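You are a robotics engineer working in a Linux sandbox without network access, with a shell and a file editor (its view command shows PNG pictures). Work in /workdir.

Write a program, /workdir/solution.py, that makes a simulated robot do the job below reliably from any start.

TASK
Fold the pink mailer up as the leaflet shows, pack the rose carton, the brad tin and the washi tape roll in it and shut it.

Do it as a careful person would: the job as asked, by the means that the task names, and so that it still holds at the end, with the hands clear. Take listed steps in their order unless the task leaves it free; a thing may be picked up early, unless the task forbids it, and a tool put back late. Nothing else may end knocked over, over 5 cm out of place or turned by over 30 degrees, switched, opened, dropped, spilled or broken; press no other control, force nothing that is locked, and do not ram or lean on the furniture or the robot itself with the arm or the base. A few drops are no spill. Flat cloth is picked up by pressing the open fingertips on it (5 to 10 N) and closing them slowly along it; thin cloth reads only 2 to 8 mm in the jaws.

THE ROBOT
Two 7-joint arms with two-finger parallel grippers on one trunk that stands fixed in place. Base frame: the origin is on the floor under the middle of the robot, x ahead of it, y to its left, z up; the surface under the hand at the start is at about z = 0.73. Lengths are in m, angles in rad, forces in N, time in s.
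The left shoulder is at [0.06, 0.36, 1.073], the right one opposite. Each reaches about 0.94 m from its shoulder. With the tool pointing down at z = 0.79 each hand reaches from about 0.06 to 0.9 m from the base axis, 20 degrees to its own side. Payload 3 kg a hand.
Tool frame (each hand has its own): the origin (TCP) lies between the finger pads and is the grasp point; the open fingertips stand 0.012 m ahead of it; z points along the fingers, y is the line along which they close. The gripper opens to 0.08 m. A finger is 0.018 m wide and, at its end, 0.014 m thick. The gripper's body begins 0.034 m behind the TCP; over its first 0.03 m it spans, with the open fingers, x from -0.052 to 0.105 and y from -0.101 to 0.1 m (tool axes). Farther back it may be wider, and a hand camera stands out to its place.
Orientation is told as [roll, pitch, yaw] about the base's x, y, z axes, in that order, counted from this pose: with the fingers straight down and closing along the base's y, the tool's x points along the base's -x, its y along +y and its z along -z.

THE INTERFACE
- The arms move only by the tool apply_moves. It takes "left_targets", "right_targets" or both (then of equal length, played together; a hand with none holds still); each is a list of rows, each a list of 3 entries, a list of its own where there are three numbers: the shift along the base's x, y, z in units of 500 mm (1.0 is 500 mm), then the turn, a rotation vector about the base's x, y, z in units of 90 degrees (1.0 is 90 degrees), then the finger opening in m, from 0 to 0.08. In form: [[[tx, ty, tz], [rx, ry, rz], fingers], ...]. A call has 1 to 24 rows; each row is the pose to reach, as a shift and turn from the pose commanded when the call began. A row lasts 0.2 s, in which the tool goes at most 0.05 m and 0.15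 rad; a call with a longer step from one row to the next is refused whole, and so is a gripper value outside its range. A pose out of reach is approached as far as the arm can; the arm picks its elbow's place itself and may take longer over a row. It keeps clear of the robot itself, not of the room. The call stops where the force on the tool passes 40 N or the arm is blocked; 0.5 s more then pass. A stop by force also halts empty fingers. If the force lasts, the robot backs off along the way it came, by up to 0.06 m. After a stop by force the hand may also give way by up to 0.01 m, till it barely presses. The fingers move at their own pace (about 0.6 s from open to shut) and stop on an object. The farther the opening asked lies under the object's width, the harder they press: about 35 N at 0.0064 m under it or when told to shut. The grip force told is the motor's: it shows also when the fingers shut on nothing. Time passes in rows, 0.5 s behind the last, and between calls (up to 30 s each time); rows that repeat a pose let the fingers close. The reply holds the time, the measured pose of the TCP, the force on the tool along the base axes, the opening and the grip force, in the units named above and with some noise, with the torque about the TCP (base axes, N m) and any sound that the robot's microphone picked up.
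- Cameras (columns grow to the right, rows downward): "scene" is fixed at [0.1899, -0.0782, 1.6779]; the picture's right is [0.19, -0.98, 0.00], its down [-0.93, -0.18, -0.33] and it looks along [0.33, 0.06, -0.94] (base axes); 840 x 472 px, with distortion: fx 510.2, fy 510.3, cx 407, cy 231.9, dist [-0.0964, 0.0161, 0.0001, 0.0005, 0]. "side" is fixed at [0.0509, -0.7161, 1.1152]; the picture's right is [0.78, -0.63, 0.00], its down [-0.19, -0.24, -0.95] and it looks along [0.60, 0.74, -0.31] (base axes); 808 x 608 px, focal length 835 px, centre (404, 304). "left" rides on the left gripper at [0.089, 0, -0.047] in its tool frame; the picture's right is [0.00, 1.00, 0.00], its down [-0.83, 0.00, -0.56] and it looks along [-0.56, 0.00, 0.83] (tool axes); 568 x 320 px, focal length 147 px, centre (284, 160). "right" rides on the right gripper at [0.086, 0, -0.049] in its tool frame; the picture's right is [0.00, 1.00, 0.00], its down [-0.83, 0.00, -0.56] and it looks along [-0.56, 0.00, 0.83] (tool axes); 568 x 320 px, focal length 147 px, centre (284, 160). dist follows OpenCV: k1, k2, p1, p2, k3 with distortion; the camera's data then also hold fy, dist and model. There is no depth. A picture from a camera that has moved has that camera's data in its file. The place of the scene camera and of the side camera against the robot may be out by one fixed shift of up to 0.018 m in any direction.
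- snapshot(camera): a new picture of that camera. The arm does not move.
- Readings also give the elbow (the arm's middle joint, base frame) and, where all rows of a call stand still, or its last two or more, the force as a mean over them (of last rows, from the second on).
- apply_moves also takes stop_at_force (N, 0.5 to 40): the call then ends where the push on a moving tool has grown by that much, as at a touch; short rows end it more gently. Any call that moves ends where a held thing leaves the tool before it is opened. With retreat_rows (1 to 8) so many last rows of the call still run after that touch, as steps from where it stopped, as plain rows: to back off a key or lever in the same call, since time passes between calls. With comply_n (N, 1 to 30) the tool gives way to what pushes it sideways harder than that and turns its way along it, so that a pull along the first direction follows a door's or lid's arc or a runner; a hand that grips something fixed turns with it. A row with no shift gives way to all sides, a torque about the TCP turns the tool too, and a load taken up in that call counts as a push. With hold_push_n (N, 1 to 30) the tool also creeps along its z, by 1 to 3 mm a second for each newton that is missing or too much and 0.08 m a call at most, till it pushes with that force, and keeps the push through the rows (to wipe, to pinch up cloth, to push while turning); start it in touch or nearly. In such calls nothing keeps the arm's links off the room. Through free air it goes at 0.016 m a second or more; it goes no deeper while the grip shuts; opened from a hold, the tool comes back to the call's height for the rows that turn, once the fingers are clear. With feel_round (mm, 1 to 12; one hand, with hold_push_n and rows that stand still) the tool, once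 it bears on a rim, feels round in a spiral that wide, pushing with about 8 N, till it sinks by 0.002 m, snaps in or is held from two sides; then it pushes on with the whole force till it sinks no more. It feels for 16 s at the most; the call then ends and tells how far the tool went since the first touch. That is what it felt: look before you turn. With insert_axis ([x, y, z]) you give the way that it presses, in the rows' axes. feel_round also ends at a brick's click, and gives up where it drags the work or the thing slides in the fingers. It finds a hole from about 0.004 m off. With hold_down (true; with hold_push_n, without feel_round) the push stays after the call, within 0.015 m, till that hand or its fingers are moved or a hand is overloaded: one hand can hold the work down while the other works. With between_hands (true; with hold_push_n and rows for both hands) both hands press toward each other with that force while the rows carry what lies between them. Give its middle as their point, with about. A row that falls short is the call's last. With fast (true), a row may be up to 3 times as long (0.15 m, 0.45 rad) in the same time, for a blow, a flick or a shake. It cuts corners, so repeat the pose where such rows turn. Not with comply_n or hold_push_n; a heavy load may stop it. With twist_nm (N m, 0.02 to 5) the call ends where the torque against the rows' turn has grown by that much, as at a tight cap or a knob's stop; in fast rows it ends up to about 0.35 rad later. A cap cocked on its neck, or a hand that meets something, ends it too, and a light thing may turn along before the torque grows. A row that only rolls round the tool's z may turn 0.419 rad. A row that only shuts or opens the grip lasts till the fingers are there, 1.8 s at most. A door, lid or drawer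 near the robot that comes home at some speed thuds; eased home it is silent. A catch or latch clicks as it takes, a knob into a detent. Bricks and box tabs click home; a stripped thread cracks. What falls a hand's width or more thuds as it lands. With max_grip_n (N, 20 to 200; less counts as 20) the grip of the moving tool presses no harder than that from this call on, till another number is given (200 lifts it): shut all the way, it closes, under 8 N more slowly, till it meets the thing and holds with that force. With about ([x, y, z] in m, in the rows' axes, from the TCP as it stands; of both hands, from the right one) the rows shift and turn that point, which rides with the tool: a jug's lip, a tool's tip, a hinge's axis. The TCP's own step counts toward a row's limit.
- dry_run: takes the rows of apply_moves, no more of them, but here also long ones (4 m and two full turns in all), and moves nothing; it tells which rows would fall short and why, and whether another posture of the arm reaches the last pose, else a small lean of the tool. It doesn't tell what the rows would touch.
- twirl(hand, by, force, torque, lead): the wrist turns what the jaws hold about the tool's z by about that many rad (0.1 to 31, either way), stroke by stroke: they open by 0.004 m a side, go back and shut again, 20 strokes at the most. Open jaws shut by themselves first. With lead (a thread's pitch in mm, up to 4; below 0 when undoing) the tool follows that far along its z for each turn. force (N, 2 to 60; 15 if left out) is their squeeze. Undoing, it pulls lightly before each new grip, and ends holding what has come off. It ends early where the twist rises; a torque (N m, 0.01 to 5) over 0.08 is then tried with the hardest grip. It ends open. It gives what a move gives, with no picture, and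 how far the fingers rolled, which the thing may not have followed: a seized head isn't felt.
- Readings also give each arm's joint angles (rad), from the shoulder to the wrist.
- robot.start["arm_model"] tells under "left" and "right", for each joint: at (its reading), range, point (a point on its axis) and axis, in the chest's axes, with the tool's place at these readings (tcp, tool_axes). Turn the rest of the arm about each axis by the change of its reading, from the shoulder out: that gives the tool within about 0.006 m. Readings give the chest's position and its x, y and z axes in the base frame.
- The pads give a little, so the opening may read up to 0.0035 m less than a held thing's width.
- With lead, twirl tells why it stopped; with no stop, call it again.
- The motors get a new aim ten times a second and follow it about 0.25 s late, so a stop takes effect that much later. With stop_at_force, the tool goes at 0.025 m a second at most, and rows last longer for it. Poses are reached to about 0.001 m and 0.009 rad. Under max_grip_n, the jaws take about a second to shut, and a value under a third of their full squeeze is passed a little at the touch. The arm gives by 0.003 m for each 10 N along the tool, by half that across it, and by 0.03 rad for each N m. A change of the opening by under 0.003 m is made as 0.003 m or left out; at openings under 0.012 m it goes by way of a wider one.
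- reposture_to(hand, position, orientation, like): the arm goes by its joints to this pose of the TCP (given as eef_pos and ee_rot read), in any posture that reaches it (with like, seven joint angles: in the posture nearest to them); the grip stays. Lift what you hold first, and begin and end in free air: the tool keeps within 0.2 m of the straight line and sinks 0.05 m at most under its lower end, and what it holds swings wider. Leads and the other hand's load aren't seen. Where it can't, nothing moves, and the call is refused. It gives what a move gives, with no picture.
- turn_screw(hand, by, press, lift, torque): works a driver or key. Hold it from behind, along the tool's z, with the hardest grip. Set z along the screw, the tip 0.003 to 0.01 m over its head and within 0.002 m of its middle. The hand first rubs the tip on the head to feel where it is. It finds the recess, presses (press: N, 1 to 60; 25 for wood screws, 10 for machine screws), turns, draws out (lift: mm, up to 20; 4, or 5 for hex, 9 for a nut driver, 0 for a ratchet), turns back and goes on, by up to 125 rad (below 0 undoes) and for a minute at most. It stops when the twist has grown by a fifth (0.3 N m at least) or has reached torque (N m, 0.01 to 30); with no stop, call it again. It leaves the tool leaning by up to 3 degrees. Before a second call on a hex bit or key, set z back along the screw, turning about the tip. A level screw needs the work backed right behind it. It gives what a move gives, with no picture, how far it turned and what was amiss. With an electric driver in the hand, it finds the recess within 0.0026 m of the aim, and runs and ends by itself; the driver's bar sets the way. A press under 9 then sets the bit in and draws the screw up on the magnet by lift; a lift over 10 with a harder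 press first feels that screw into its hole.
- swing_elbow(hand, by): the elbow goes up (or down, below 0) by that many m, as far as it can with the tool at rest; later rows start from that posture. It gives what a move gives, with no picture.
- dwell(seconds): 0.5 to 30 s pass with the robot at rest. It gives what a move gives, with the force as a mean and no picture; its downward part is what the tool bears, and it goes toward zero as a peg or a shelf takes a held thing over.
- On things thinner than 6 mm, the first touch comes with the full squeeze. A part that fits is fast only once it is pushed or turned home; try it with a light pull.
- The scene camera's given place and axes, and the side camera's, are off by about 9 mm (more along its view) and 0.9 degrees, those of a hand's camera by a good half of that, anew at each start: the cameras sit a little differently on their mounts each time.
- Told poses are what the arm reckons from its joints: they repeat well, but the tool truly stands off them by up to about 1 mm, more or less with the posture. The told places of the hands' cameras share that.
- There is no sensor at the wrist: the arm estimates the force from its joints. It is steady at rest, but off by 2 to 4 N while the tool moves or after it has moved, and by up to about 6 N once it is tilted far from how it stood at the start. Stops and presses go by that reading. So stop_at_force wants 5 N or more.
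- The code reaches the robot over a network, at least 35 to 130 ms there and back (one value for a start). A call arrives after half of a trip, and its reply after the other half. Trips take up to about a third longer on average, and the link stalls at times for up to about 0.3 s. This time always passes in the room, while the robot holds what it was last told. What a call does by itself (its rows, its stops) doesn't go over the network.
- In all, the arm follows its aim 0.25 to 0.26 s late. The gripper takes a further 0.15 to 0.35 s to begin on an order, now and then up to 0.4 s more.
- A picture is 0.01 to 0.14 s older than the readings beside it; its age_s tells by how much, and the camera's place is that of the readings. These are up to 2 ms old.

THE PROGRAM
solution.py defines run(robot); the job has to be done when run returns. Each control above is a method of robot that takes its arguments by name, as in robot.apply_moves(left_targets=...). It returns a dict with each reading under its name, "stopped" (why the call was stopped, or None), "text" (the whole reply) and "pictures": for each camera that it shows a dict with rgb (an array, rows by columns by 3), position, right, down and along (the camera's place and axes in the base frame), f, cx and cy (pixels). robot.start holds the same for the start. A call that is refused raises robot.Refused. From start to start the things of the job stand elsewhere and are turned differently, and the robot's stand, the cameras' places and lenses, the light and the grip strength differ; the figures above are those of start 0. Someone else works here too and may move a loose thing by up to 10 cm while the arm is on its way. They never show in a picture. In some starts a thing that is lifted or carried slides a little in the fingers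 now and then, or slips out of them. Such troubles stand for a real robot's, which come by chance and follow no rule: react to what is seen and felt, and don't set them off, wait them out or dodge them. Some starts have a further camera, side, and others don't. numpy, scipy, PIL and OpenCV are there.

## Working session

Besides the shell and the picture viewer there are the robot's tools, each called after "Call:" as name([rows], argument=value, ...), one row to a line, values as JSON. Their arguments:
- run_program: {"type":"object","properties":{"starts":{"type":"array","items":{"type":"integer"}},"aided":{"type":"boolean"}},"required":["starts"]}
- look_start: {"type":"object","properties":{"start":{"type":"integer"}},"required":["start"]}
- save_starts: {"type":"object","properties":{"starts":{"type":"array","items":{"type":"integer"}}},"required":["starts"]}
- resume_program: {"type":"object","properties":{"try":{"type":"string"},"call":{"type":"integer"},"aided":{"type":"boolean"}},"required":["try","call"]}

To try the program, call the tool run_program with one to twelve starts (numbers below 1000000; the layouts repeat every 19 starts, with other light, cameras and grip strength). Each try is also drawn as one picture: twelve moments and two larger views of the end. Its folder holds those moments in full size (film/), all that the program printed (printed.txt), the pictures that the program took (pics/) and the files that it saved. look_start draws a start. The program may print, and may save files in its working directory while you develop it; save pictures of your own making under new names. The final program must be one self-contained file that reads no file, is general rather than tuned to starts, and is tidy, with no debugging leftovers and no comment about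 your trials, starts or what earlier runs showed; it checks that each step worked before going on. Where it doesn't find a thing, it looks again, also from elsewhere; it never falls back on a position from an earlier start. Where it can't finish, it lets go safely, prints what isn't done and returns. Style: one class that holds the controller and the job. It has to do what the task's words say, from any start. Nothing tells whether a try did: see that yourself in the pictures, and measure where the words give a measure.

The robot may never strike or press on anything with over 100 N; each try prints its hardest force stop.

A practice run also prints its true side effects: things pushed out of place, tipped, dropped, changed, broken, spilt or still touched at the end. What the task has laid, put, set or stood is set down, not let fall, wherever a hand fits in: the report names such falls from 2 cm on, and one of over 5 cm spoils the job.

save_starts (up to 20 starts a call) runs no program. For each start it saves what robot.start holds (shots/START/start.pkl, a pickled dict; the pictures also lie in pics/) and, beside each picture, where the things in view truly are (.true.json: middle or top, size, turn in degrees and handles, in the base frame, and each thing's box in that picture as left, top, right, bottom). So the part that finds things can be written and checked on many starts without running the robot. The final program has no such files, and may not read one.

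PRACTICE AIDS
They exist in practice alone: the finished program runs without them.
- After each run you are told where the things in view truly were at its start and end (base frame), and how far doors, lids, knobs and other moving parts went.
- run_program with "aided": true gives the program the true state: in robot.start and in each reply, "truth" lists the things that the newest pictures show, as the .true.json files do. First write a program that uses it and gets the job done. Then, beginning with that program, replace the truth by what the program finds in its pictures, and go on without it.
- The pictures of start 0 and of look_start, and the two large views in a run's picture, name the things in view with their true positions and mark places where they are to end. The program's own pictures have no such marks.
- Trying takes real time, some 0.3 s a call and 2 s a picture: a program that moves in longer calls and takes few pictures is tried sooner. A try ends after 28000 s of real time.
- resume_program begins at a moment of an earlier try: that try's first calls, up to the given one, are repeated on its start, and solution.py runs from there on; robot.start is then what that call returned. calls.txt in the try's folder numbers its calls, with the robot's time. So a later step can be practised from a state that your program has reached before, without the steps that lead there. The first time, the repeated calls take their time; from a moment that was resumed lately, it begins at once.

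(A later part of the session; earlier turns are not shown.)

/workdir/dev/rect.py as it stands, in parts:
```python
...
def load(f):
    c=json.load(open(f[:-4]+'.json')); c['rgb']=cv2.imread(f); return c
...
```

```bash
cd /workdir && cat dev/shut.py; for i in 12 13 14 15 16 17 18 19 27 28 26; do echo "--- e$i"; cat dev/e$i.py; done; cat dev/t8.py dev/model.py
```

```text
def lidk(l, k):
    Rl, t = frames({'back': 90.5, 'lid': l - .5})['lid']; return Rl @ (k[0] + V(0, 104.4, 1.5)) + t, Rl @ k[1], k[2]
def side_R(t): return np.c_[V(cosd(t), -sind(t), 0), V(0, 0, 1), V(-sind(t), -cosd(t), 0)]
def wing_pinch(e, o, back=0):
    Q = ry(-e); R = side_R(66); return V(72, 0, 0) + Q @ (V(31, 62, 0) - back * R[:, 2]), Q @ R, o
def wing_push(x, h, o): R = side_R(66); return V(x, 62, h) - R @ V(-8.7, o / 2, 11.7), R, o
def wing_edge(e, out=0): return wing_push(73.5 + 42 * cosd(e) + out, 42 * sind(e) - I(e, [47, 90], [5, 10]), 46)
def tuck_pinch(e, o, back=0):
    Q = rx(e); R = side_R(0); return V(20, 99.6, 0) + Q @ V(0, 38 + back, 0), Q @ R, o
def tuck_push(d, h, o): R = side_R(0); return V(20, d, h) - R @ V(0, o / 2, 12), R, o
def tuck_edge(e, out=0): return tuck_push(101 + 46 * cosd(e) + out, 46 * sind(e) - I(e, [47, 90], [6, 9]), 50)
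def flaps(s):
    N = ('lid', 'tuck flap', 'left lid wing', 'right lid wing'); s.snap('scene'); s.boxpose(); l0 = s.T['pink mailer lid']['now']
    def Lk(l, k): return W(s, -1, lidk(l, k))
    def Rk(l, k): return W(s, 1, lidk(l, k))
    def log(t, *c): s.ang(t, ['scene', *c], *N); print('    ', np.round(s.force('left')), np.round(s.force('right')), s.last['left_opening'], s.last['right_opening'])
    def post(h, k): s.post(h, k[0], k[1], 45, k[2])
    post('left', Lk(l0, wing_pinch(0, 50, 70))); s.path(left=[Lk(l0, wing_pinch(0, 50))], step=.02); s.snap('left')
    hold = wing_pinch(0, 0); s.path(left=[Lk(l0, wing_pinch(0, o)) for o in (35, 22, 12, 0, 0, 0)] + [Lk(-15, hold)]); log('held')
    post('right', Rk(-15, tuck_pinch(0, 40, 60))); s.path(right=[Rk(-15, tuck_pinch(0, o)) for o in (40, 25, 12, 0, 0, 0)], step=.02)
    E = list(np.linspace(0, 84, 12)[1:]) + [70, 56, 42]; Ls = [I(e, [0, 84], [-15, -40]) for e in E]
    s.path(left=[Lk(l, hold) for l in Ls], right=[Rk(l, tuck_pinch(e, 0)) for l, e in zip(Ls, E)]); l = Ls[-1]
    s.path(right=[Rk(l, tuck_pinch(42, o)) for o in (15, 25, 25)] + [Rk(l, tuck_pinch(42, 25, 40))], step=.02); log('tuck creased', 'right')
    l = -35; p, R, o = Rk(l, wing_pinch(0, 40, 70)); s.path(right=[(s.cmd['right'][0] + s.B @ V(.1, 0, 0), None, None)]); s.path(left=[Lk(l, hold)]); post('right', (p, R, o))
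    def wing(h, K):
        s.path(**{h: [K(l, wing_pinch(e, 0)) for e in list(np.linspace(0, 75, 10)[1:]) + [62, 49, 36]] + [K(l, wing_pinch(36, o)) for o in (15, 25, 25)] + [K(l, wing_pinch(36, 25, 36))]}, step=.02); log('wing creased', h)
        s.path(**{h: [K(l, wing_edge(35, 22))]}, step=.02); s.path(**{h: [K(l, wing_edge(35, 3))]}, step=.008); s.snap(h)
        s.path(**{h: [K(l, wing_edge(e)) for e in np.linspace(35, 94, 10)]}); log('wing 94')
        s.path(**{h: [K(l, wing_push(*x)) for x in ((62, 30, 40), (54, 26, 32), (46, 20, 24), (42, 14, 17), (42, 8, 10))] + [K(l, wing_push(42, 6.5, 8)[:2] + (0,))] * 3}, step=.005); log('wing flat')
    s.path(right=[Rk(l, wing_pinch(0, o)) for o in (40, 25, 12, 0, 0, 0)], step=.02); wing('right', Rk); wing('left', Lk)
    def both(ks, **kw): s.path(left=[Lk(*k) for k in ks], right=[Rk(*k) for k in ks], **kw)
    both([(l, wing_push(42, o - 3, o)) for o in (20, 30, 42, 56)] + [(l, wing_push(100, 53, 56))], step=.012); log('rest', 'left', 'right')
    s.path(left=[(s.cmd['left'][0] + s.B @ V(-.06, 0, .05), None, None)], right=[(s.cmd['right'][0] + s.B @ V(.06, 0, .05), None, None)])
def pin(z, X=79, o=22, Y=-25, t=78): R = ry(t) @ R0; return V(X, Y, z) - R @ V(-8.7, 0, 11.7), R, o
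def corner(l, o, rel=-52, d=56, off=0, X=-25):
    R = rx(rel) @ side_R(0); return lidk(l, (V(X, d, -1.5 - off) - R @ V(0, -o / 2, 12), R, o))
def shove(l, d=0, off=0, X=-25):
    d += I(l, [-32, 0], [94, 84]); R = rx(I(l, [-32, 0, 46], [-8, -38, -86])) @ side_R(0); return lidk(l, (V(X, d, -1.5 - off) - R @ V(0, 14, 12), R, 0))
def wedge(l, e, a=29, d=68):
    v = V(99.6 + a * cosd(e) + 1.5 * sind(e) - d, a * sind(e) - 1.5 * cosd(e) + 1.5); return corner(l, np.hypot(*v), -np.degrees(np.arctan2(v[0], v[1])), d)
def shut(s):
    N = ('lid', 'tuck flap', 'left lid wing', 'right lid wing'); s.snap('scene'); s.boxpose(); l0 = s.T['pink mailer lid']['now']
    def log(t, *c): s.ang(t, ['scene', *c], *N); print('    ', np.round(s.force('left')), np.round(s.force('right')), s.last['right_eef_pos'][2])
    def L(*k, **kw):
        if s.path(left=[W(s, -1, x) for x in k], **kw)['stopped']: raise SystemError('stop')
    def Rr(*k, **kw):
        lc = list(s.cmd['left']); rep = s.path(right=[W(s, 1, x) for x in k], **kw)
        if 'heard' in rep['text']: s.tail(rep)
        if rep['stopped']:
            log('stopped', 'left', 'right')
            if 'held thing' not in rep['stopped']: raise SystemError('stop')
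            s.sync('left'); s.path(left=[lc], step=.002); s.path(right=[W(s, 1, k[-1])], step=.004)
    k = corner; s.go('right', s.cmd['right'][0] + V(0, 0, .1))
    p, Q, o = W(s, 1, shove(l0, 8, 10, 170)); s.post('right', p, Q, 45, o); log('over')
    p, Q, o = W(s, -1, pin(110, 140)); s.post('left', p, Q, 40, o)
    L(pin(72), step=.03); s.snap('left'); L(pin(58), step=.005); f0 = s.force('left')
    for d in range(0, 9):
        L(pin(56 - d)); f = s.force('left') - f0
        if f[2] > 11: break
    log('pin %d' % d, 'left')
    Rr(shove(l0, 8, 10), shove(l0, 0, 8), step=.03); log('on', 'right')
    Rr(*[shove(l) for l in np.linspace(l0, 46, 16)]); log('46', 'right', 'left')
    Rr(k(46, 0, -92, 70), k(46, 30, -94, 69), k(46, 58, -92, 68), k(46, 60, -82, 68), wedge(46, 36)); log('over', 'right', 'left')
    for e0, e1 in ((38, 75), (75, 108)): Rr(*[wedge(I(e, [38, 108], [46, 54]), e) for e in np.linspace(e0, e1, 8)]); log('e%d' % e1, 'left')
    Rr(*[wedge(l, 108) for l in np.linspace(54, 70, 8)[1:]]); log('70', 'left'); p, Q, o = wedge(70, 108)
    Rr(k(71, 44, -44, 68), k(72, 50, -56, 68), k(74, 50, -72, 68), k(75, 50, -84, 68)); log('open', 'left')
    L(pin(58), step=.004); L(pin(62, 110), step=.01); log('unpinned', 'left')
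    Rr(k(76, 48, -96, 68), k(78, 30, -98, 68), k(80, 12, -96, 68), k(84, 12, -93, 68)); log('84', 'left'); f0 = s.force('right')
    for d in range(-4, 16, 2):
        p, Q, o = k(90, 12, -90, 68); Rr((p - V(0, 0, d), Q, o)); f = s.force('right') - f0; s.ang('%d %s' % (d, np.round(f)), ['left'], *N)
        if f[2] > 15: break
    log('pressed'); Rr((p + V(0, 0, 10), Q, o), step=.004); Rr((p + V(0, 0, 120), Q, o)); L(pin(130, 160)); log('end', 'left', 'right')
    s.take(s.r.dwell(seconds=20)); log('later', 'left', 'right')
def pack(s):
    h = 'left'
    for name, w, a, b, off, tilt in (('rose carton', 40, (-21, 14), (-23, 20), -8, 8), ('brad tin', 44, (22, 16), (23, 26), -3, 8), ('washi tape roll', 44, (4, -23), (5, -14), -5, 0)):
        s.snap('scene'); s.boxpose(); t = s.T[name]; c = V(*t['centre']); Rl = rx(tilt) @ rz(90) @ R0; yb = np.degrees(np.arctan2(s.B[1, 0], s.B[0, 0]))
        yaw = yb + ((t['yaw'] + 90 - yb + 90) % 180 - 90) if 'carton' in name else yb
        Q = rz(yaw); R = Q @ Rl; tipz = .736 + .0115; p = V(c[0], c[1], tipz) + Q @ V(0, off, 0) / 1000 - R[:, 2] * .012
        s.post(h, p + V(0, 0, .09), R, 25, .065); s.go(h, p + V(0, 0, .03)); s.go(h, p, step=.01); s.path(left=[(p, R, 0)] * 2, max_grip_n=20); print('grip', s.last['left_opening'], s.last['left_grasp_force'])
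        s.go(h, p + V(0, 0, .1), step=.03)
        def k(c, z, o=0): return Wh(s, h, (V(c[0], c[1] + off, z) - Rl[:, 2] * 12, Rl, o))
        s.path(left=[k(a, 110), k(a, 30)], step=.03); s.path(left=[k(a, 17), k(b, 16.5), k(b, 15.2)], step=.004); s.show('set', [h]); s.path(left=[k(b, 15.2, w + 4)] * 3 + [k(b, 100, w + 4)], step=.02)
        if 'carton' in name:
            def q(x, z): return Wh(s, h, (V(x, b[1] - 2, z) - Rl[:, 2] * 12, Rl, 0))
            s.path(left=[q(22, 60), q(22, 15)], step=.02); s.go(h, *q(-4.5, 15), step=.005); s.path(left=[q(6, 15), q(6, 100)], step=.03)
        s.snap(h); print(name, [np.round((V(*s.T[n]['centre']) - s.c) @ s.B * 1000) for n in ('rose carton', 'brad tin', 'washi tape roll')], s.T[name]['yaw'], s.T['pink mailer']['centre'])
    s.path(left=[s.cmd[h]], max_grip_n=200); s.go(h, s.P(-220, 0, 200))
--- e12
def run(robot):
    s = resumed(robot); s.B = rz(-90.5); s.c = V(.4995, -.0638, .73); g = -1; h, m = 'left', 'right'; n = 'left '
    N = (n + 'outer wall', n + 'wall top', n + 'inner wall', 'back wall', 'front wall', 'right back ear', 'right front ear')
    def go(*k, **kw): return s.path(**{h: [W(s, g, x) for x in k]}, **kw)
    def log(t):
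        for c in ('scene', 'left', 'right'): s.snap(c)
        b = s.T['pink mailer']; print(t, [s.T.get('pink mailer ' + x, {}).get('now') for x in N], b['centre'], b['yaw'], np.round(s.force(h)), np.round(s.force(m)), s.last[h + '_opening'], s.last[m + '_eef_pos'][2])
    def k2(b, pre=0):
        Ei = onpanel(90, b, 28); rho = I(b, [45, 60, 80], [36, 18, 0]); return sidekey(Ei, rho, max((84.7 - Ei[0]) / cosd(rho) - pre, 0), -15)
    for b in (65, 70, 74, 77, 80, 83, 86, 90):
        rep = go(k2(b), k2(b), step=.003); log(b)
        if len(rep['text'].split('\n')) > 20: s.tail(rep)
    for pre in (4, 8): rep = go(*[k2(90, pre)] * 3); log('sq'); s.tail(rep)
    k = k2(90); go(*[(k[0], k[1], 30)] * 3, (k[0] + V(0, 0, 50), k[1], 30), (k[0] + V(60, 0, 150), k[1], 30), step=.02); log('up')
    s.go(m, s.cmd[m][0] + V(0, 0, .012), step=.004); s.go(m, s.cmd[m][0] + s.B @ V(-g * .05, -.05, .1)); log('alone')
--- e13
def run(robot):
    s = resumed(robot); s.B = rz(-90.5); s.c = V(.4995, -.0638, .73); g = -1; h, m = 'left', 'right'; n = 'left '
    N = (n + 'outer wall', n + 'wall top', n + 'inner wall', 'back wall', 'front wall', 'right back ear', 'right front ear')
    def go(*k, **kw):
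        for _ in range(4):
            rep = s.path(**{h: [W(s, g, x) for x in k]}, **kw)
            if 'click' in rep['text']: s.tail(rep)
            if not rep['stopped']: break
        return rep
    def log(t):
        for c in ('scene', 'left', 'right'): s.snap(c)
        b = s.T['pink mailer']; print(t, [s.T.get('pink mailer ' + x, {}).get('now') for x in N], b['centre'], b['yaw'], np.round(s.force(h)), np.round(s.force(m)), s.last[h + '_opening'], s.last[m + '_eef_pos'][2])
    def k2(b, pre=0):
        Ei = onpanel(90, b, 28); rho = I(b, [45, 60, 80], [36, 18, 0]); return sidekey(Ei, rho, max((84.7 - Ei[0]) / cosd(rho) - pre, 0), -15)
    s.cmd[m][2] = s.last[m + '_opening']
    rep = s.press(m, 14, 8, hold_down=True); s.tail(rep); log('hd')
    for b in (65, 74, 80, 83, 86, 90):
        rep = go(k2(b), k2(b), step=.003); log(b)
    for pre in (4,): rep = go(*[k2(90, pre)] * 3); log('sq'); s.tail(rep)
    k = k2(90, 4)
    for d in (2, 4, 6): rep = go(*[(k[0] - V(0, 0, d), k[1], k[2])] * 2); log('down%d' % d); s.tail(rep)
    k = k2(90); go(*[(k[0], k[1], 30)] * 3, (k[0] + V(0, 0, 50), k[1], 30), (k[0] + V(60, 0, 150), k[1], 30), step=.02); log('up')
    s.sync(m); s.go(m, s.cmd[m][0] + V(0, 0, .012), step=.004); s.go(m, s.cmd[m][0] + s.B @ V(-g * .05, -.05, .1)); log('alone')
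--- e14
def onp(t, b, d):
    p, a = chain([53, 6.8, d], [90, t, b]); return p + 1.5 * V(sind(a), -cosd(a)) + V(83.2, 0)
def shape(A):
    """top and inner angle when the inner panel points along A"""
    th = 270 - A
    t = min(I(A, [180, 228], [66, 98]), np.degrees(np.arccos(np.clip((2.9 + 54 * cosd(th) + 1.5 * sind(th) - 54.5) / 6.8, -1, 1))))
    return t, A - 90 - t
def run(robot):
    s = resumed(robot); s.B = rz(-90); s.c = V(.4995, -.0595, .73); s.cmd['right'][2] = 0
    g = -1; h, m = 'left', 'right'; n = 'left '; H = holder(88, 0); D = 39
    N = (n + 'outer wall', n + 'wall top', n + 'inner wall', 'back wall', 'front wall', 'right back ear', 'right front ear')
    def go(*k, **kw):
        rep = s.path(**{h: [W(s, g, x) for x in k]}, **kw)
        if 'click' in rep['text']: s.tail(rep)
        if rep['stopped']: rep = s.path(**{h: [W(s, g, k[-1])]}, step=.004)
        return rep
    def log(t, cams=('scene', 'left', 'right')):
        for c in cams: s.snap(c)
        b = s.T['pink mailer']; print(t, [s.T.get('pink mailer ' + x, {}).get('now') for x in N], b['centre'], b['yaw'], np.round(s.force(h)), np.round(s.force(m)), s.last[h + '_opening'], s.last[m + '_eef_pos'][2])
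    def k1(a, off=0):
        b = I(a, [0, 30, 60, 80, 90], [0, 15, 25, 33, 41]); rho = I(a, [9, 35, 90], [0, 30, 36]); o = I(a, [35, 60], [0, 52])
        return sidekey(edge_pt(SL, [a, b, b], rho, I(a, [9, 40], [14, 9]), I(a, [9, 30], [1.5, 0])) + V(83.2 + off, 0), rho, o, -15, True)
    p, R, o = W(s, g, sidekey((212, 110), 0, 0, lead=True)); s.post(h, p, R, 35, o)
    s.path(**{m: [W(s, g, roll(H, 5))]}, astep=.03); go(sidekey((204, 25), 0, 0, lead=True), step=.03); go(sidekey((202, 9), 0, 0, lead=True), sidekey((191.5, 9), 0, 0, lead=True), step=.004)
    s.path(**{m: [W(s, g, H)], h: [W(s, g, k1(8.5))]}, astep=.015); a0 = 8.5
    for a in (45, 90): go(*[k1(x) for x in np.linspace(a0, a, 16)[1:]]); a0 = a; log(str(a), ['scene', h])
    def k2(A, pre=0):
        Ei = onp(*shape(A), D); rho = I(A, [180, 215, 248], [36, 18, 0]); return sidekey(Ei, rho, max((84.7 - Ei[0]) / cosd(rho) - pre, 0), -15)
    go(k2(176), k2(178), k2(180), k2(180), step=.01); log('180')
    ungrab(s, g); log('free'); s.c[:2] = s.T['pink mailer']['centre'][:2]; presshold(s, g); s.cmd[m][2] = s.last[m + '_opening']; s.press(m, 14, 6, hold_down=True); log('pressed')
    s.c[:2] = s.T['pink mailer']['centre'][:2]; A0 = 180
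    for A in (228, 248, 256, 263, 270): go(*[k2(x) for x in np.linspace(A0, A, int(A - A0) // 4 + 2)[1:]]); A0 = A; log('A%d' % A)
    k = k2(270, 1); go(k, k); log('sq')
    for d in (2, 4, 6): rep = go(*[(k[0] - V(0, 0, d), k[1], k[2])] * 2); log('down%d' % d)
    k = k2(270); go(*[(k[0] - V(0, 0, 3), k[1], 30)] * 3, (k[0] + V(0, 0, 60), k[1], 30), (k[0] + V(60, 0, 150), k[1], 30), step=.02); log('up')
    s.sync(m); s.go(m, s.cmd[m][0] + V(0, 0, .012), step=.004); s.go(m, s.cmd[m][0] + s.B @ V(-g * .05, -.05, .1)); log('alone')
--- e15
def run(robot):
    s = resumed(robot); s.B = rz(-90); s.c = V(.4995, -.0595, .73); s.cmd['right'][2] = 0
    side(s, -1)
    s.go('right', s.P(260, -60, 200)); s.snap('scene'); s.boxpose(); grab(s, 1, 89); s.snap('scene'); s.boxpose(); side(s, 1, False); ungrab(s, 1, 89)
    s.ang('end', ['scene', 'left', 'right'], *[a + b for a in ('left ', 'right ') for b in ('outer wall', 'wall top', 'inner wall')], 'back wall', 'front wall', 'lid')
--- e16
def tip(k, phi, dz=0):
    Q = ry(phi); p = V(83.2, 0, 1.5); return (p + Q @ (k[0] - p) - V(0, 0, dz), Q @ k[1], k[2])
def run(robot):
    s = resumed(robot); g = 1; h, m = 'right', 'left'; n = 'right '; s.cmd[m][2] = 0; H = holder(88, 0)
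    N = (n + 'outer wall', n + 'wall top', n + 'inner wall', 'back wall', 'front wall', n + 'lid wing', n + 'back ear', n + 'front ear')
    def log(t, cams=('scene', 'left', 'right')):
        for c in cams: s.snap(c)
        b = s.T['pink mailer']; print(t, [s.T.get('pink mailer ' + x, {}).get('now') for x in N], b['centre'], b['yaw'], b['tilt'], np.round(s.force(m)), np.round(s.last[m + '_ft_torque'], 2), np.round(s.last[m + '_joint angles'], 2))
    s.go(h, s.P(400, -60, 260), s.B @ ry(30) @ rz(90) @ R0); log('0'); a0 = 0
    for a in (20, 45, 66):
        s.path(**{m: [W(s, g, tip(H, x, min(x / 10, 1))) for x in np.linspace(a0, a, 7)[1:]]}); a0 = a; log(str(a))
    s.path(**{m: [W(s, g, tip(H, x)) for x in np.linspace(66, 0, 12)[1:]]}); log('back')
--- e17
def run(robot):
    s = resumed(robot); s.cmd['left'][2] = 0
    side(s, 1, False); ungrab(s, 1, 88)
    s.ang('end', ['scene', 'left', 'right'], *[a + b for a in ('left ', 'right ') for b in ('outer wall', 'wall top', 'inner wall')], 'back wall', 'front wall', 'lid')
--- e18
def run(robot):
    s = resumed(robot); s.B = rz(-90); s.c = V(.4995, -.0595, .73); s.cmd['right'][2] = 0
    s.path(right=[W(s, -1, holder(w, 0)) for w in (84, 80, 75)])
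    raise_side(s, -1); ungrab2(s, -1, 75); s.go('left', s.cmd['left'][0] + V(0, 0, .08)); grab2(s, 1, 73, 75); raise_side(s, 1); roll_in(s, 1, True, 75)
    s.go('left', s.P(-260, -60, 200)); grab2(s, -1, 88, 88); roll_in(s, -1, False, 88); ungrab2(s, -1, 88)
    s.ang('end', ['scene', 'left', 'right'], *[a + b for a in ('left ', 'right ') for b in ('outer wall', 'wall top', 'inner wall')], 'back wall', 'front wall', 'lid')
--- e19
def run(robot):
    s = resumed(robot); s.cmd['right'][2] = .0576; roll_in(s, 1, True, 75, True)
    if s.T['pink mailer right wall top']['now'] < 85: return
    s.go('left', s.P(-260, -60, 200)); grab2(s, -1, 88, 88); roll_in(s, -1, False, 88); ungrab2(s, -1, 88)
    s.ang('end', ['scene', 'left', 'right'], *[a + b for a in ('left ', 'right ') for b in ('outer wall', 'wall top', 'inner wall')], 'back wall', 'front wall', 'lid')
--- e27
def run(robot):
    s = resumed(robot)
    R = s.B @ rz(90) @ R0; s.hold2('left', (-78, -10, 56), R, 0, n=20); s.go('left', s.P(-80, -10, 180)); s.ang('seat', ['scene', 'left'], 'left wall top', 'lid')
    pack(s); flaps(s); shut(s)
--- e28
def run(robot):
    s = resumed(robot); flaps(s); shut(s)
--- e26
def run(robot):
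    s = resumed(robot); shut(s)
import sys; sys.path.insert(0,'/workdir/dev')
import model; from model import gaps, report
src=''.join(l for l in open('/workdir/dev/kin.py') if not l.startswith(('st = ','ARM = ')))+open('/workdir/dev/lib.py').read()+open('/workdir/dev/geo.py').read()+open('/workdir/dev/stages.py').read()+open('/workdir/dev/shut.py').read()
exec(src); ARM.update({h: Arm(m) for h, m in pickle.load(open('/workdir/shots/0/start.pkl', 'rb'))['arm_model'].items()})
BOX={'back':90,'front':90,'outerR':90,'topR':90,'innerR':90,'outerL':90,'topL':90,'innerL':90,'fearR':90,'bearR':90,'fearL':90,'bearL':90}
class S: pass
def mk(x,y,yaw): s=S(); s.B=rz(yaw); s.c=V(x,y,.73); s.P=lambda *p: s.c+s.B@V(*p)/1000; return s
def mirror(k): return MX@k[0],MX@k[1]@MY,k[2]
import numpy as np, cv2, sys
sys.path.insert(0, '/workdir/dev')
from kin import rod, rx, ry, rz, R0
def V(*a): return np.array(a, float)
def mir(P, sx=1, sy=1): return [(x * sx, y * sy) for x, y in P]
EAR = [(80, 53.5), (125, 54), (125, 87.5), (102, 102.5), (80, 102.5)]
WING = [(72, 108), (85, 112), (97, 120), (107, 132), (114, 150), (114, 182), (72, 198)]
PAN = {'base': (None, None, None, [(-83.2, -51.5), (83.2, -51.5), (83.2, 51.5), (-83.2, 51.5)]),
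       'front': ('base', (0, -51.5), (0, -1), [(-80, -51.5), (-80, -104), (80, -104), (80, -51.5)]),
       'back': ('base', (0, 51.5), (0, 1), [(-80, 51.5), (-80, 104.4), (80, 104.4), (80, 51.5)]),
       'lid': ('back', (0, 104.4), (0, 1), [(-72, 104.4), (-72, 204), (72, 204), (72, 104.4)]),
       'tuck': ('lid', (0, 204), (0, 1), [(-69, 204), (-69, 232), (-63, 245), (-50, 250), (50, 250), (63, 245), (69, 232), (69, 204)])}
for n, g in (('L', -1), ('R', 1)):
    PAN['fear' + n] = ('front', (80 * g, 0), (g, 0), mir(EAR, g, -1)); PAN['bear' + n] = ('back', (80 * g, 0), (g, 0), mir(EAR, g))
    PAN['wing' + n] = ('lid', (72 * g, 0), (g, 0), mir(WING, g))
    PAN['outer' + n] = ('base', (83.2 * g, 0), (g, 0), mir([(83.2, -50), (136.2, -50), (136.2, 50), (83.2, 50)], g))
    PAN['top' + n] = ('outer' + n, (136.2 * g, 0), (g, 0), mir([(136.2, -49), (143, -48), (143, 48), (136.2, 49)], g))
    PAN['inner' + n] = ('top' + n, (143 * g, 0), (g, 0), mir([(143, -47.5), (194, -45.5), (194, -8), (197, -8), (197, 8), (194, 8), (194, 45.5), (143, 47.5)], g))
def frames(A):
    F = {}
    for n, (par, o, d, _) in PAN.items():
        if par is None: F[n] = (np.eye(3), np.zeros(3)); continue
        Q = rod(np.cross(V(*d, 0), V(0, 0, 1)), np.radians(A.get(n, 0))); p = V(*o, 1.5); R, t = F[par]; F[n] = (R @ Q, t + R @ (p - Q @ p))
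    return F
def samples(poly, d=3.):
    P = np.array(poly, float); out = []
    for a, b in zip(P, np.roll(P, -1, 0)): n = int(np.linalg.norm(b - a) / 1.5) + 1; out += [a + (b - a) * k / n for k in range(n)]
    c = P.astype(np.float32)
    out += [(x, y) for x in np.arange(P[:, 0].min(), P[:, 0].max(), d) for y in np.arange(P[:, 1].min(), P[:, 1].max(), d) if cv2.pointPolygonTest(c, (float(x), float(y)), False) > 0]
    return np.c_[np.array(out), np.full(len(out), 1.5)]
SAM = {n: samples(p[3]) for n, p in PAN.items()}
def cloud(A): return {n: SAM[n] @ R.T + t for n, (R, t) in frames(A).items()}
def parts(o):
    """boxes in the tool frame, mm"""
    P = {'body': ((-20, -101, -54), (20, 101, -34)), 'body2': ((-32, -103, -100), (32, 103, -50)), 'block': ((-56, -20, -108), (-30, 20, -56)),
         'cam': ((78, -18, -75), (112, 18, -39)), 'brk': ((30, -12, -90), (85, 12, -56)), 'wrist': ((-45, -45, -260), (45, 45, -100))}
    for n, g in (('+', 1), ('-', -1)):
        for k, (t, z0, z1, w) in enumerate(((14, -6, 12, 9), (20, -16, -6, 9.5), (26, -34, -16, 10.5))):
            y = sorted((g * o / 2, g * (o / 2 + t))); P['f' + n + str(k)] = ((-w, y[0], z0), (w, y[1], z1))
    return {n: (V(*a), V(*b)) for n, (a, b) in P.items()}
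def sdf(P, a, b): q = np.abs(P - (a + b) / 2) - (b - a) / 2; return np.linalg.norm(np.maximum(q, 0), axis=1) + np.minimum(q.max(1), 0)
def corners(a, b, n=2): g = [np.linspace(a[i], b[i], n) for i in range(3)]; return np.stack(np.meshgrid(*g), -1).reshape(-1, 3)
def gaps(p, R, o, A, others=()):
    out = {}; C = cloud(A) if isinstance(A, dict) and 'base' not in A else A; H = parts(o)
    for n, P in C.items():
        Q = (P - p) @ R
        for m, (a, b) in H.items(): k = (m[:2] if m[0] == 'f' else m, n); out[k] = min(out.get(k, 1e9), sdf(Q, a, b).min() - 1.5)
    for m, (a, b) in H.items():
        k = (m[:2] if m[0] == 'f' else m, 'table'); out[k] = min(out.get(k, 1e9), (corners(a, b) @ R.T + p)[:, 2].min())
    for p2, R2, o2 in others:
        Q = (np.vstack([corners(a, b, 8) for a, b in parts(o2).values()]) @ R2.T + p2 - p) @ R
        for m, (a, b) in H.items(): k = (m[:2] if m[0] == 'f' else m, 'hand'); out[k] = min(out.get(k, 1e9), sdf(Q, a, b).min())
    return out
def report(g, lim=8): return ' '.join('%s/%s %.0f' % (*k, v) for k, v in sorted(g.items(), key=lambda kv: kv[1]) if v < lim)
def draw(items, fn, sc=1.3):
    """items: list of (A, [(p,R,o)...]); three views each"""
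    rows = []
    for A, hands in items:
        row = []
        for ax in ((0, 1), (0, 2), (1, 2)):
            im = np.full((int(300 * sc), int(400 * sc), 3), 255, np.uint8); c = V(200, 150 if ax == (0, 1) else 280)
            px = lambda P: np.round((P[:, ax] * [1, -1] + c) * sc).astype(np.int32)
            for n, (R, t) in frames(A).items(): P = np.c_[np.array(PAN[n][3]), np.full(len(PAN[n][3]), 1.5)] @ R.T + t; cv2.polylines(im, [px(P)], True, (80, 80, 220), 1, cv2.LINE_AA)
            for p, R, o in hands:
                for m, (a, b) in parts(o).items(): cv2.polylines(im, [cv2.convexHull(px(corners(a, b) @ R.T + p))], True, (0, 0, 0) if m[0] == 'f' else (150, 150, 150), 1, cv2.LINE_AA)
            row.append(im)
        rows.append(np.hstack(row))
    cv2.imwrite(fn, np.vstack(rows))
```

View /workdir/runs/049_start13/film.png

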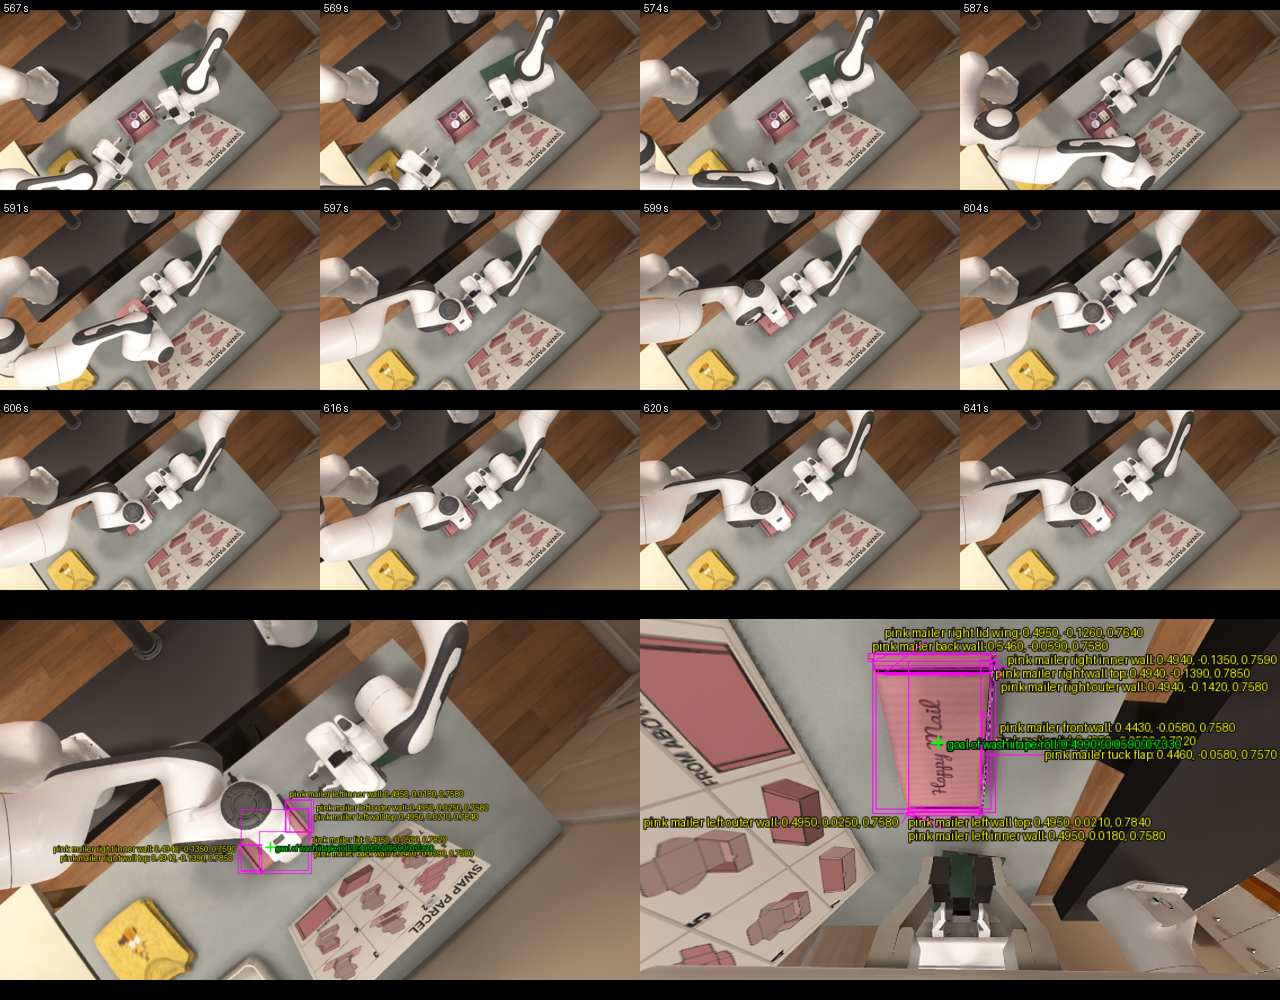

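```bash
cd /workdir && ls shots/0 shots/0/pics; python3 - <<'E'
import json,glob,cv2,numpy as np,pickle
ims=[]
for i in range(19):
    T={}
    for f in glob.glob(f'shots/{i}/pics/*.true.json'):
        d=json.load(open(f)); 
        th=d['things'] if isinstance(d,dict) else d
        for t in th: T[t['name']]=t
    if i==0:
        for k,v in T.items(): print(k,{a:b for a,b in v.items() if a!='name'})
    m=T['pink mailer']
    print(i,'M',m['centre'][:2],m['yaw'],[ (k[:6],[round(x,2) for x in v['centre'][:2]],round(v.get('yaw',0))) for k,v in T.items() if not k.startswith('pink mailer') and 'centre' in v], 'side' if glob.glob(f'shots/{i}/pics/*side.png') else '')
    im=cv2.imread(f'shots/{i}/pics/000_scene.png'); im=cv2.resize(im,(480,270)); cv2.putText(im,str(i),(5,25),0,1,(0,255,255),2); ims.append(im)
ims.append(ims[0]*0)
cv2.imwrite('v/m.png',np.vstack([np.hstack(ims[k:k+4]) for k in range(0,20,4)]))
E
```

```text
shots/0:
pics
start.pkl

shots/0/pics:
000_left.json
000_left.png
000_left.true.json
000_right.json
000_right.png
000_right.true.json
000_scene.json
000_scene.png
000_scene.true.json
000_side.json
000_side.png
000_side.true.json
pink mailer {'centre': [0.452, -0.186, 0.731], 'size': [0.166, 0.103, 0.003], 'yaw': -123.0, 'tilt': 0, 'foot_top_z': [0.73, 0.733], 'box': [33, 15, 139, 114]}
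rose carton {'centre': [0.551, 0.249, 0.746], 'size': [0.054, 0.04, 0.021], 'yaw': 22.0, 'tilt': 0, 'foot_top_z': [0.736, 0.757], 'box': [282, 106, 305, 134]}
pink mailer inside {'top': [0.455, -0.188, 0.733], 'size': [0.122, 0.076], 'yaw': -123.0}
brad tin {'centre': [0.576, 0.162, 0.746], 'size': [0.044, 0.044, 0.02], 'yaw': 16.0, 'tilt': 0, 'foot_top_z': [0.736, 0.756], 'box': [250, 120, 268, 139]}
washi tape roll {'centre': [0.6, 0.075, 0.746], 'size': [0.044, 0.044, 0.02], 'yaw': 16.0, 'tilt': 0, 'foot_top_z': [0.736, 0.756], 'box': [218, 129, 237, 147]}
small project board {'centre': [0.576, 0.162, 0.733], 'size': [0.14, 0.28, 0.006], 'yaw': 16.0, 'tilt': 0, 'foot_top_z': [0.73, 0.736], 'box': [198, 83, 317, 161]}
pink mailer right lid wing {'centre': [0.533, -0.346, 0.731], 'handles': [[0.533, -0.366, 0.731]], 'moves': 'turns', 'axis': [-0.84, 0.54, 0.0], 'pivot': [0.541, -0.329, 0.731], 'now': 0.0, 'shut_open': [90.0, 0.0], 'box': [36, 96, 63, 129]}
pink mailer lid {'centre': [0.582, -0.269, 0.731], 'moves': 'turns', 'axis': [-0.54, -0.84, 0.0], 'pivot': [0.54, -0.242, 0.731], 'now': -0.0, 'shut_open': [90.0, 0.0], 'box': [57, 97, 130, 156]}
pink mailer tuck flap {'centre': [0.643, -0.308, 0.731], 'handles': [[0.656, -0.316, 0.731]], 'moves': 'turns', 'axis': [-0.54, -0.84, 0.0], 'pivot': [0.624, -0.296, 0.731], 'now': -0.0, 'shut_open': [90.0, 0.0], 'box': [66, 132, 127, 164]}
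pink mailer back wall {'centre': [0.518, -0.228, 0.731], 'moves': 'turns', 'axis': [-0.54, -0.84, 0.0], 'pivot': [0.495, -0.213, 0.731], 'now': -0.0, 'shut_open': [90.0, 0.0], 'box': [48, 73, 135, 130]}
pink mailer right back ear {'centre': [0.461, -0.313, 0.731], 'handles': [[0.448, -0.325, 0.731]], 'moves': 'turns', 'axis': [-0.84, 0.54, 0.0], 'pivot': [0.475, -0.295, 0.731], 'now': 0.0, 'shut_open': [90.0, 0.0], 'box': [18, 61, 52, 94]}
pink mailer left lid wing {'centre': [0.631, -0.193, 0.731], 'handles': [[0.65, -0.184, 0.731]], 'moves': 'turns', 'axis': [0.84, -0.54, 0.0], 'pivot': [0.619, -0.207, 0.731], 'now': 0.0, 'shut_open': [90.0, 0.0], 'box': [128, 130, 147, 157]}
pink mailer left back ear {'centre': [0.571, -0.141, 0.731], 'handles': [[0.577, -0.124, 0.731]], 'moves': 'turns', 'axis': [0.84, -0.54, 0.0], 'pivot': [0.561, -0.161, 0.731], 'now': 0.0, 'shut_open': [90.0, 0.0], 'box': [133, 114, 156, 134]}
pink mailer right outer wall {'centre': [0.392, -0.278, 0.731], 'moves': 'turns', 'axis': [-0.84, 0.54, 0.0], 'pivot': [0.407, -0.256, 0.731], 'now': -0.0, 'shut_open': [90.0, 0.0], 'box': [0, 0, 46, 72]}
pink mailer right wall top {'centre': [0.376, -0.303, 0.731], 'moves': 'turns', 'axis': [-0.84, 0.54, 0.0], 'pivot': [0.378, -0.3, 0.731], 'now': -0.0, 'shut_open': [90.0, 0.0], 'box': [0, 24, 10, 54]}
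pink mailer right inner wall {'centre': [0.361, -0.328, 0.731], 'handles': [[0.351, -0.343, 0.731]], 'moves': 'turns', 'axis': [-0.84, 0.54, 0.0], 'pivot': [0.374, -0.306, 0.731], 'now': -0.0, 'shut_open': [90.0, 0.0], 'box': [0, 38, 5, 51]}
0 M [0.452, -0.186] -123.0 [('rose c', [0.55, 0.25], 22), ('brad t', [0.58, 0.16], 16), ('washi ', [0.6, 0.07], 16), ('small ', [0.58, 0.16], 16)] side
1 M [0.561, -0.198] -61.0 [('rose c', [0.61, 0.27], 56), ('brad t', [0.68, 0.21], 50), ('washi ', [0.75, 0.15], 50), ('small ', [0.68, 0.21], 50)] side
2 M [0.393, -0.012] -97.0 [('rose c', [0.57, 0.25], -95), ('brad t', [0.48, 0.27], -101), ('washi ', [0.39, 0.29], -101), ('small ', [0.48, 0.27], -101), ('mailer', [0.78, 0.09], -95)] side
3 M [0.376, -0.173] -69.0 [('rose c', [0.46, 0.2], 60), ('brad t', [0.54, 0.15], 54), ('washi ', [0.61, 0.1], 54), ('small ', [0.54, 0.15], 54)] side
4 M [0.571, -0.229] 133.0 [('rose c', [0.67, 0.04], 173), ('brad t', [0.69, 0.13], 167), ('washi ', [0.71, 0.22], 167), ('small ', [0.69, 0.13], 167)] side
5 M [0.463, -0.127] -36.0 [('rose c', [0.62, 0.23], -84), ('brad t', [0.53, 0.23], -90), ('washi ', [0.44, 0.23], -90), ('small ', [0.53, 0.23], -90)] side
6 M [0.463, -0.129] -77.0 [('rose c', [0.43, 0.18], 128), ('brad t', [0.51, 0.23], 122), ('washi ', [0.59, 0.28], 122), ('small ', [0.51, 0.23], 122)] side
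7 M [0.542, -0.197] -74.0 [('rose c', [0.58, 0.26], 51), ('brad t', [0.64, 0.2], 45), ('washi ', [0.7, 0.14], 45), ('small ', [0.64, 0.2], 45)] side
8 M [0.42, -0.23] -39.0 [('rose c', [0.39, 0.14], 92), ('brad t', [0.48, 0.13], 86), ('washi ', [0.57, 0.13], 86), ('small ', [0.48, 0.13], 86)] side
9 M [0.523, -0.247] -114.0 [('rose c', [0.54, 0.02], -174), ('brad t', [0.54, 0.11], 180), ('washi ', [0.54, 0.2], 180), ('small ', [0.54, 0.11], 180)] side
10 M [0.334, -0.061] -78.0 [('rose c', [0.48, 0.39], 4), ('brad t', [0.47, 0.3], -2), ('washi ', [0.47, 0.21], -2), ('small ', [0.47, 0.3], -2), ('mailer', [0.76, -0.04], -84)] side
11 M [0.486, -0.184] 154.0 [('rose c', [0.54, 0.08], -136), ('brad t', [0.48, 0.15], -142), ('washi ', [0.43, 0.23], -142), ('small ', [0.48, 0.15], -142), ('mailer', [0.89, -0.03], -99)] side
12 M [0.421, -0.175] -114.0 [('rose c', [0.58, 0.18], -94), ('brad t', [0.49, 0.19], -100), ('washi ', [0.4, 0.21], -100), ('small ', [0.49, 0.19], -100)] side
13 M [0.475, -0.059] -173.0 [('rose c', [0.49, 0.41], -5), ('brad t', [0.47, 0.32], -11), ('washi ', [0.45, 0.23], -11), ('small ', [0.47, 0.32], -11)] side
14 M [0.479, -0.14] -40.0 [('rose c', [0.45, 0.18], 156), ('brad t', [0.5, 0.26], 150), ('washi ', [0.54, 0.34], 150), ('small ', [0.5, 0.26], 150), ('mailer', [0.87, -0.04], -88)] side
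15 M [0.501, -0.248] -101.0 [('rose c', [0.66, 0.04], -142), ('brad t', [0.61, 0.12], -148), ('washi ', [0.57, 0.2], -148), ('small ', [0.61, 0.12], -148)] side
16 M [0.371, -0.012] -91.0 [('rose c', [0.58, 0.29], -90), ('brad t', [0.49, 0.3], -96), ('washi ', [0.41, 0.31], -96)] side
17 M [0.426, -0.082] -173.0 [('rose c', [0.47, 0.17], 177), ('brad t', [0.49, 0.26], 171), ('washi ', [0.5, 0.35], 171), ('small ', [0.49, 0.26], 171)] side
18 M [0.526, -0.192] -74.0 [('rose c', [0.47, 0.19], 71), ('brad t', [0.55, 0.16], 65), ('washi ', [0.63, 0.12], 65), ('small ', [0.55, 0.16], 65)] side
```

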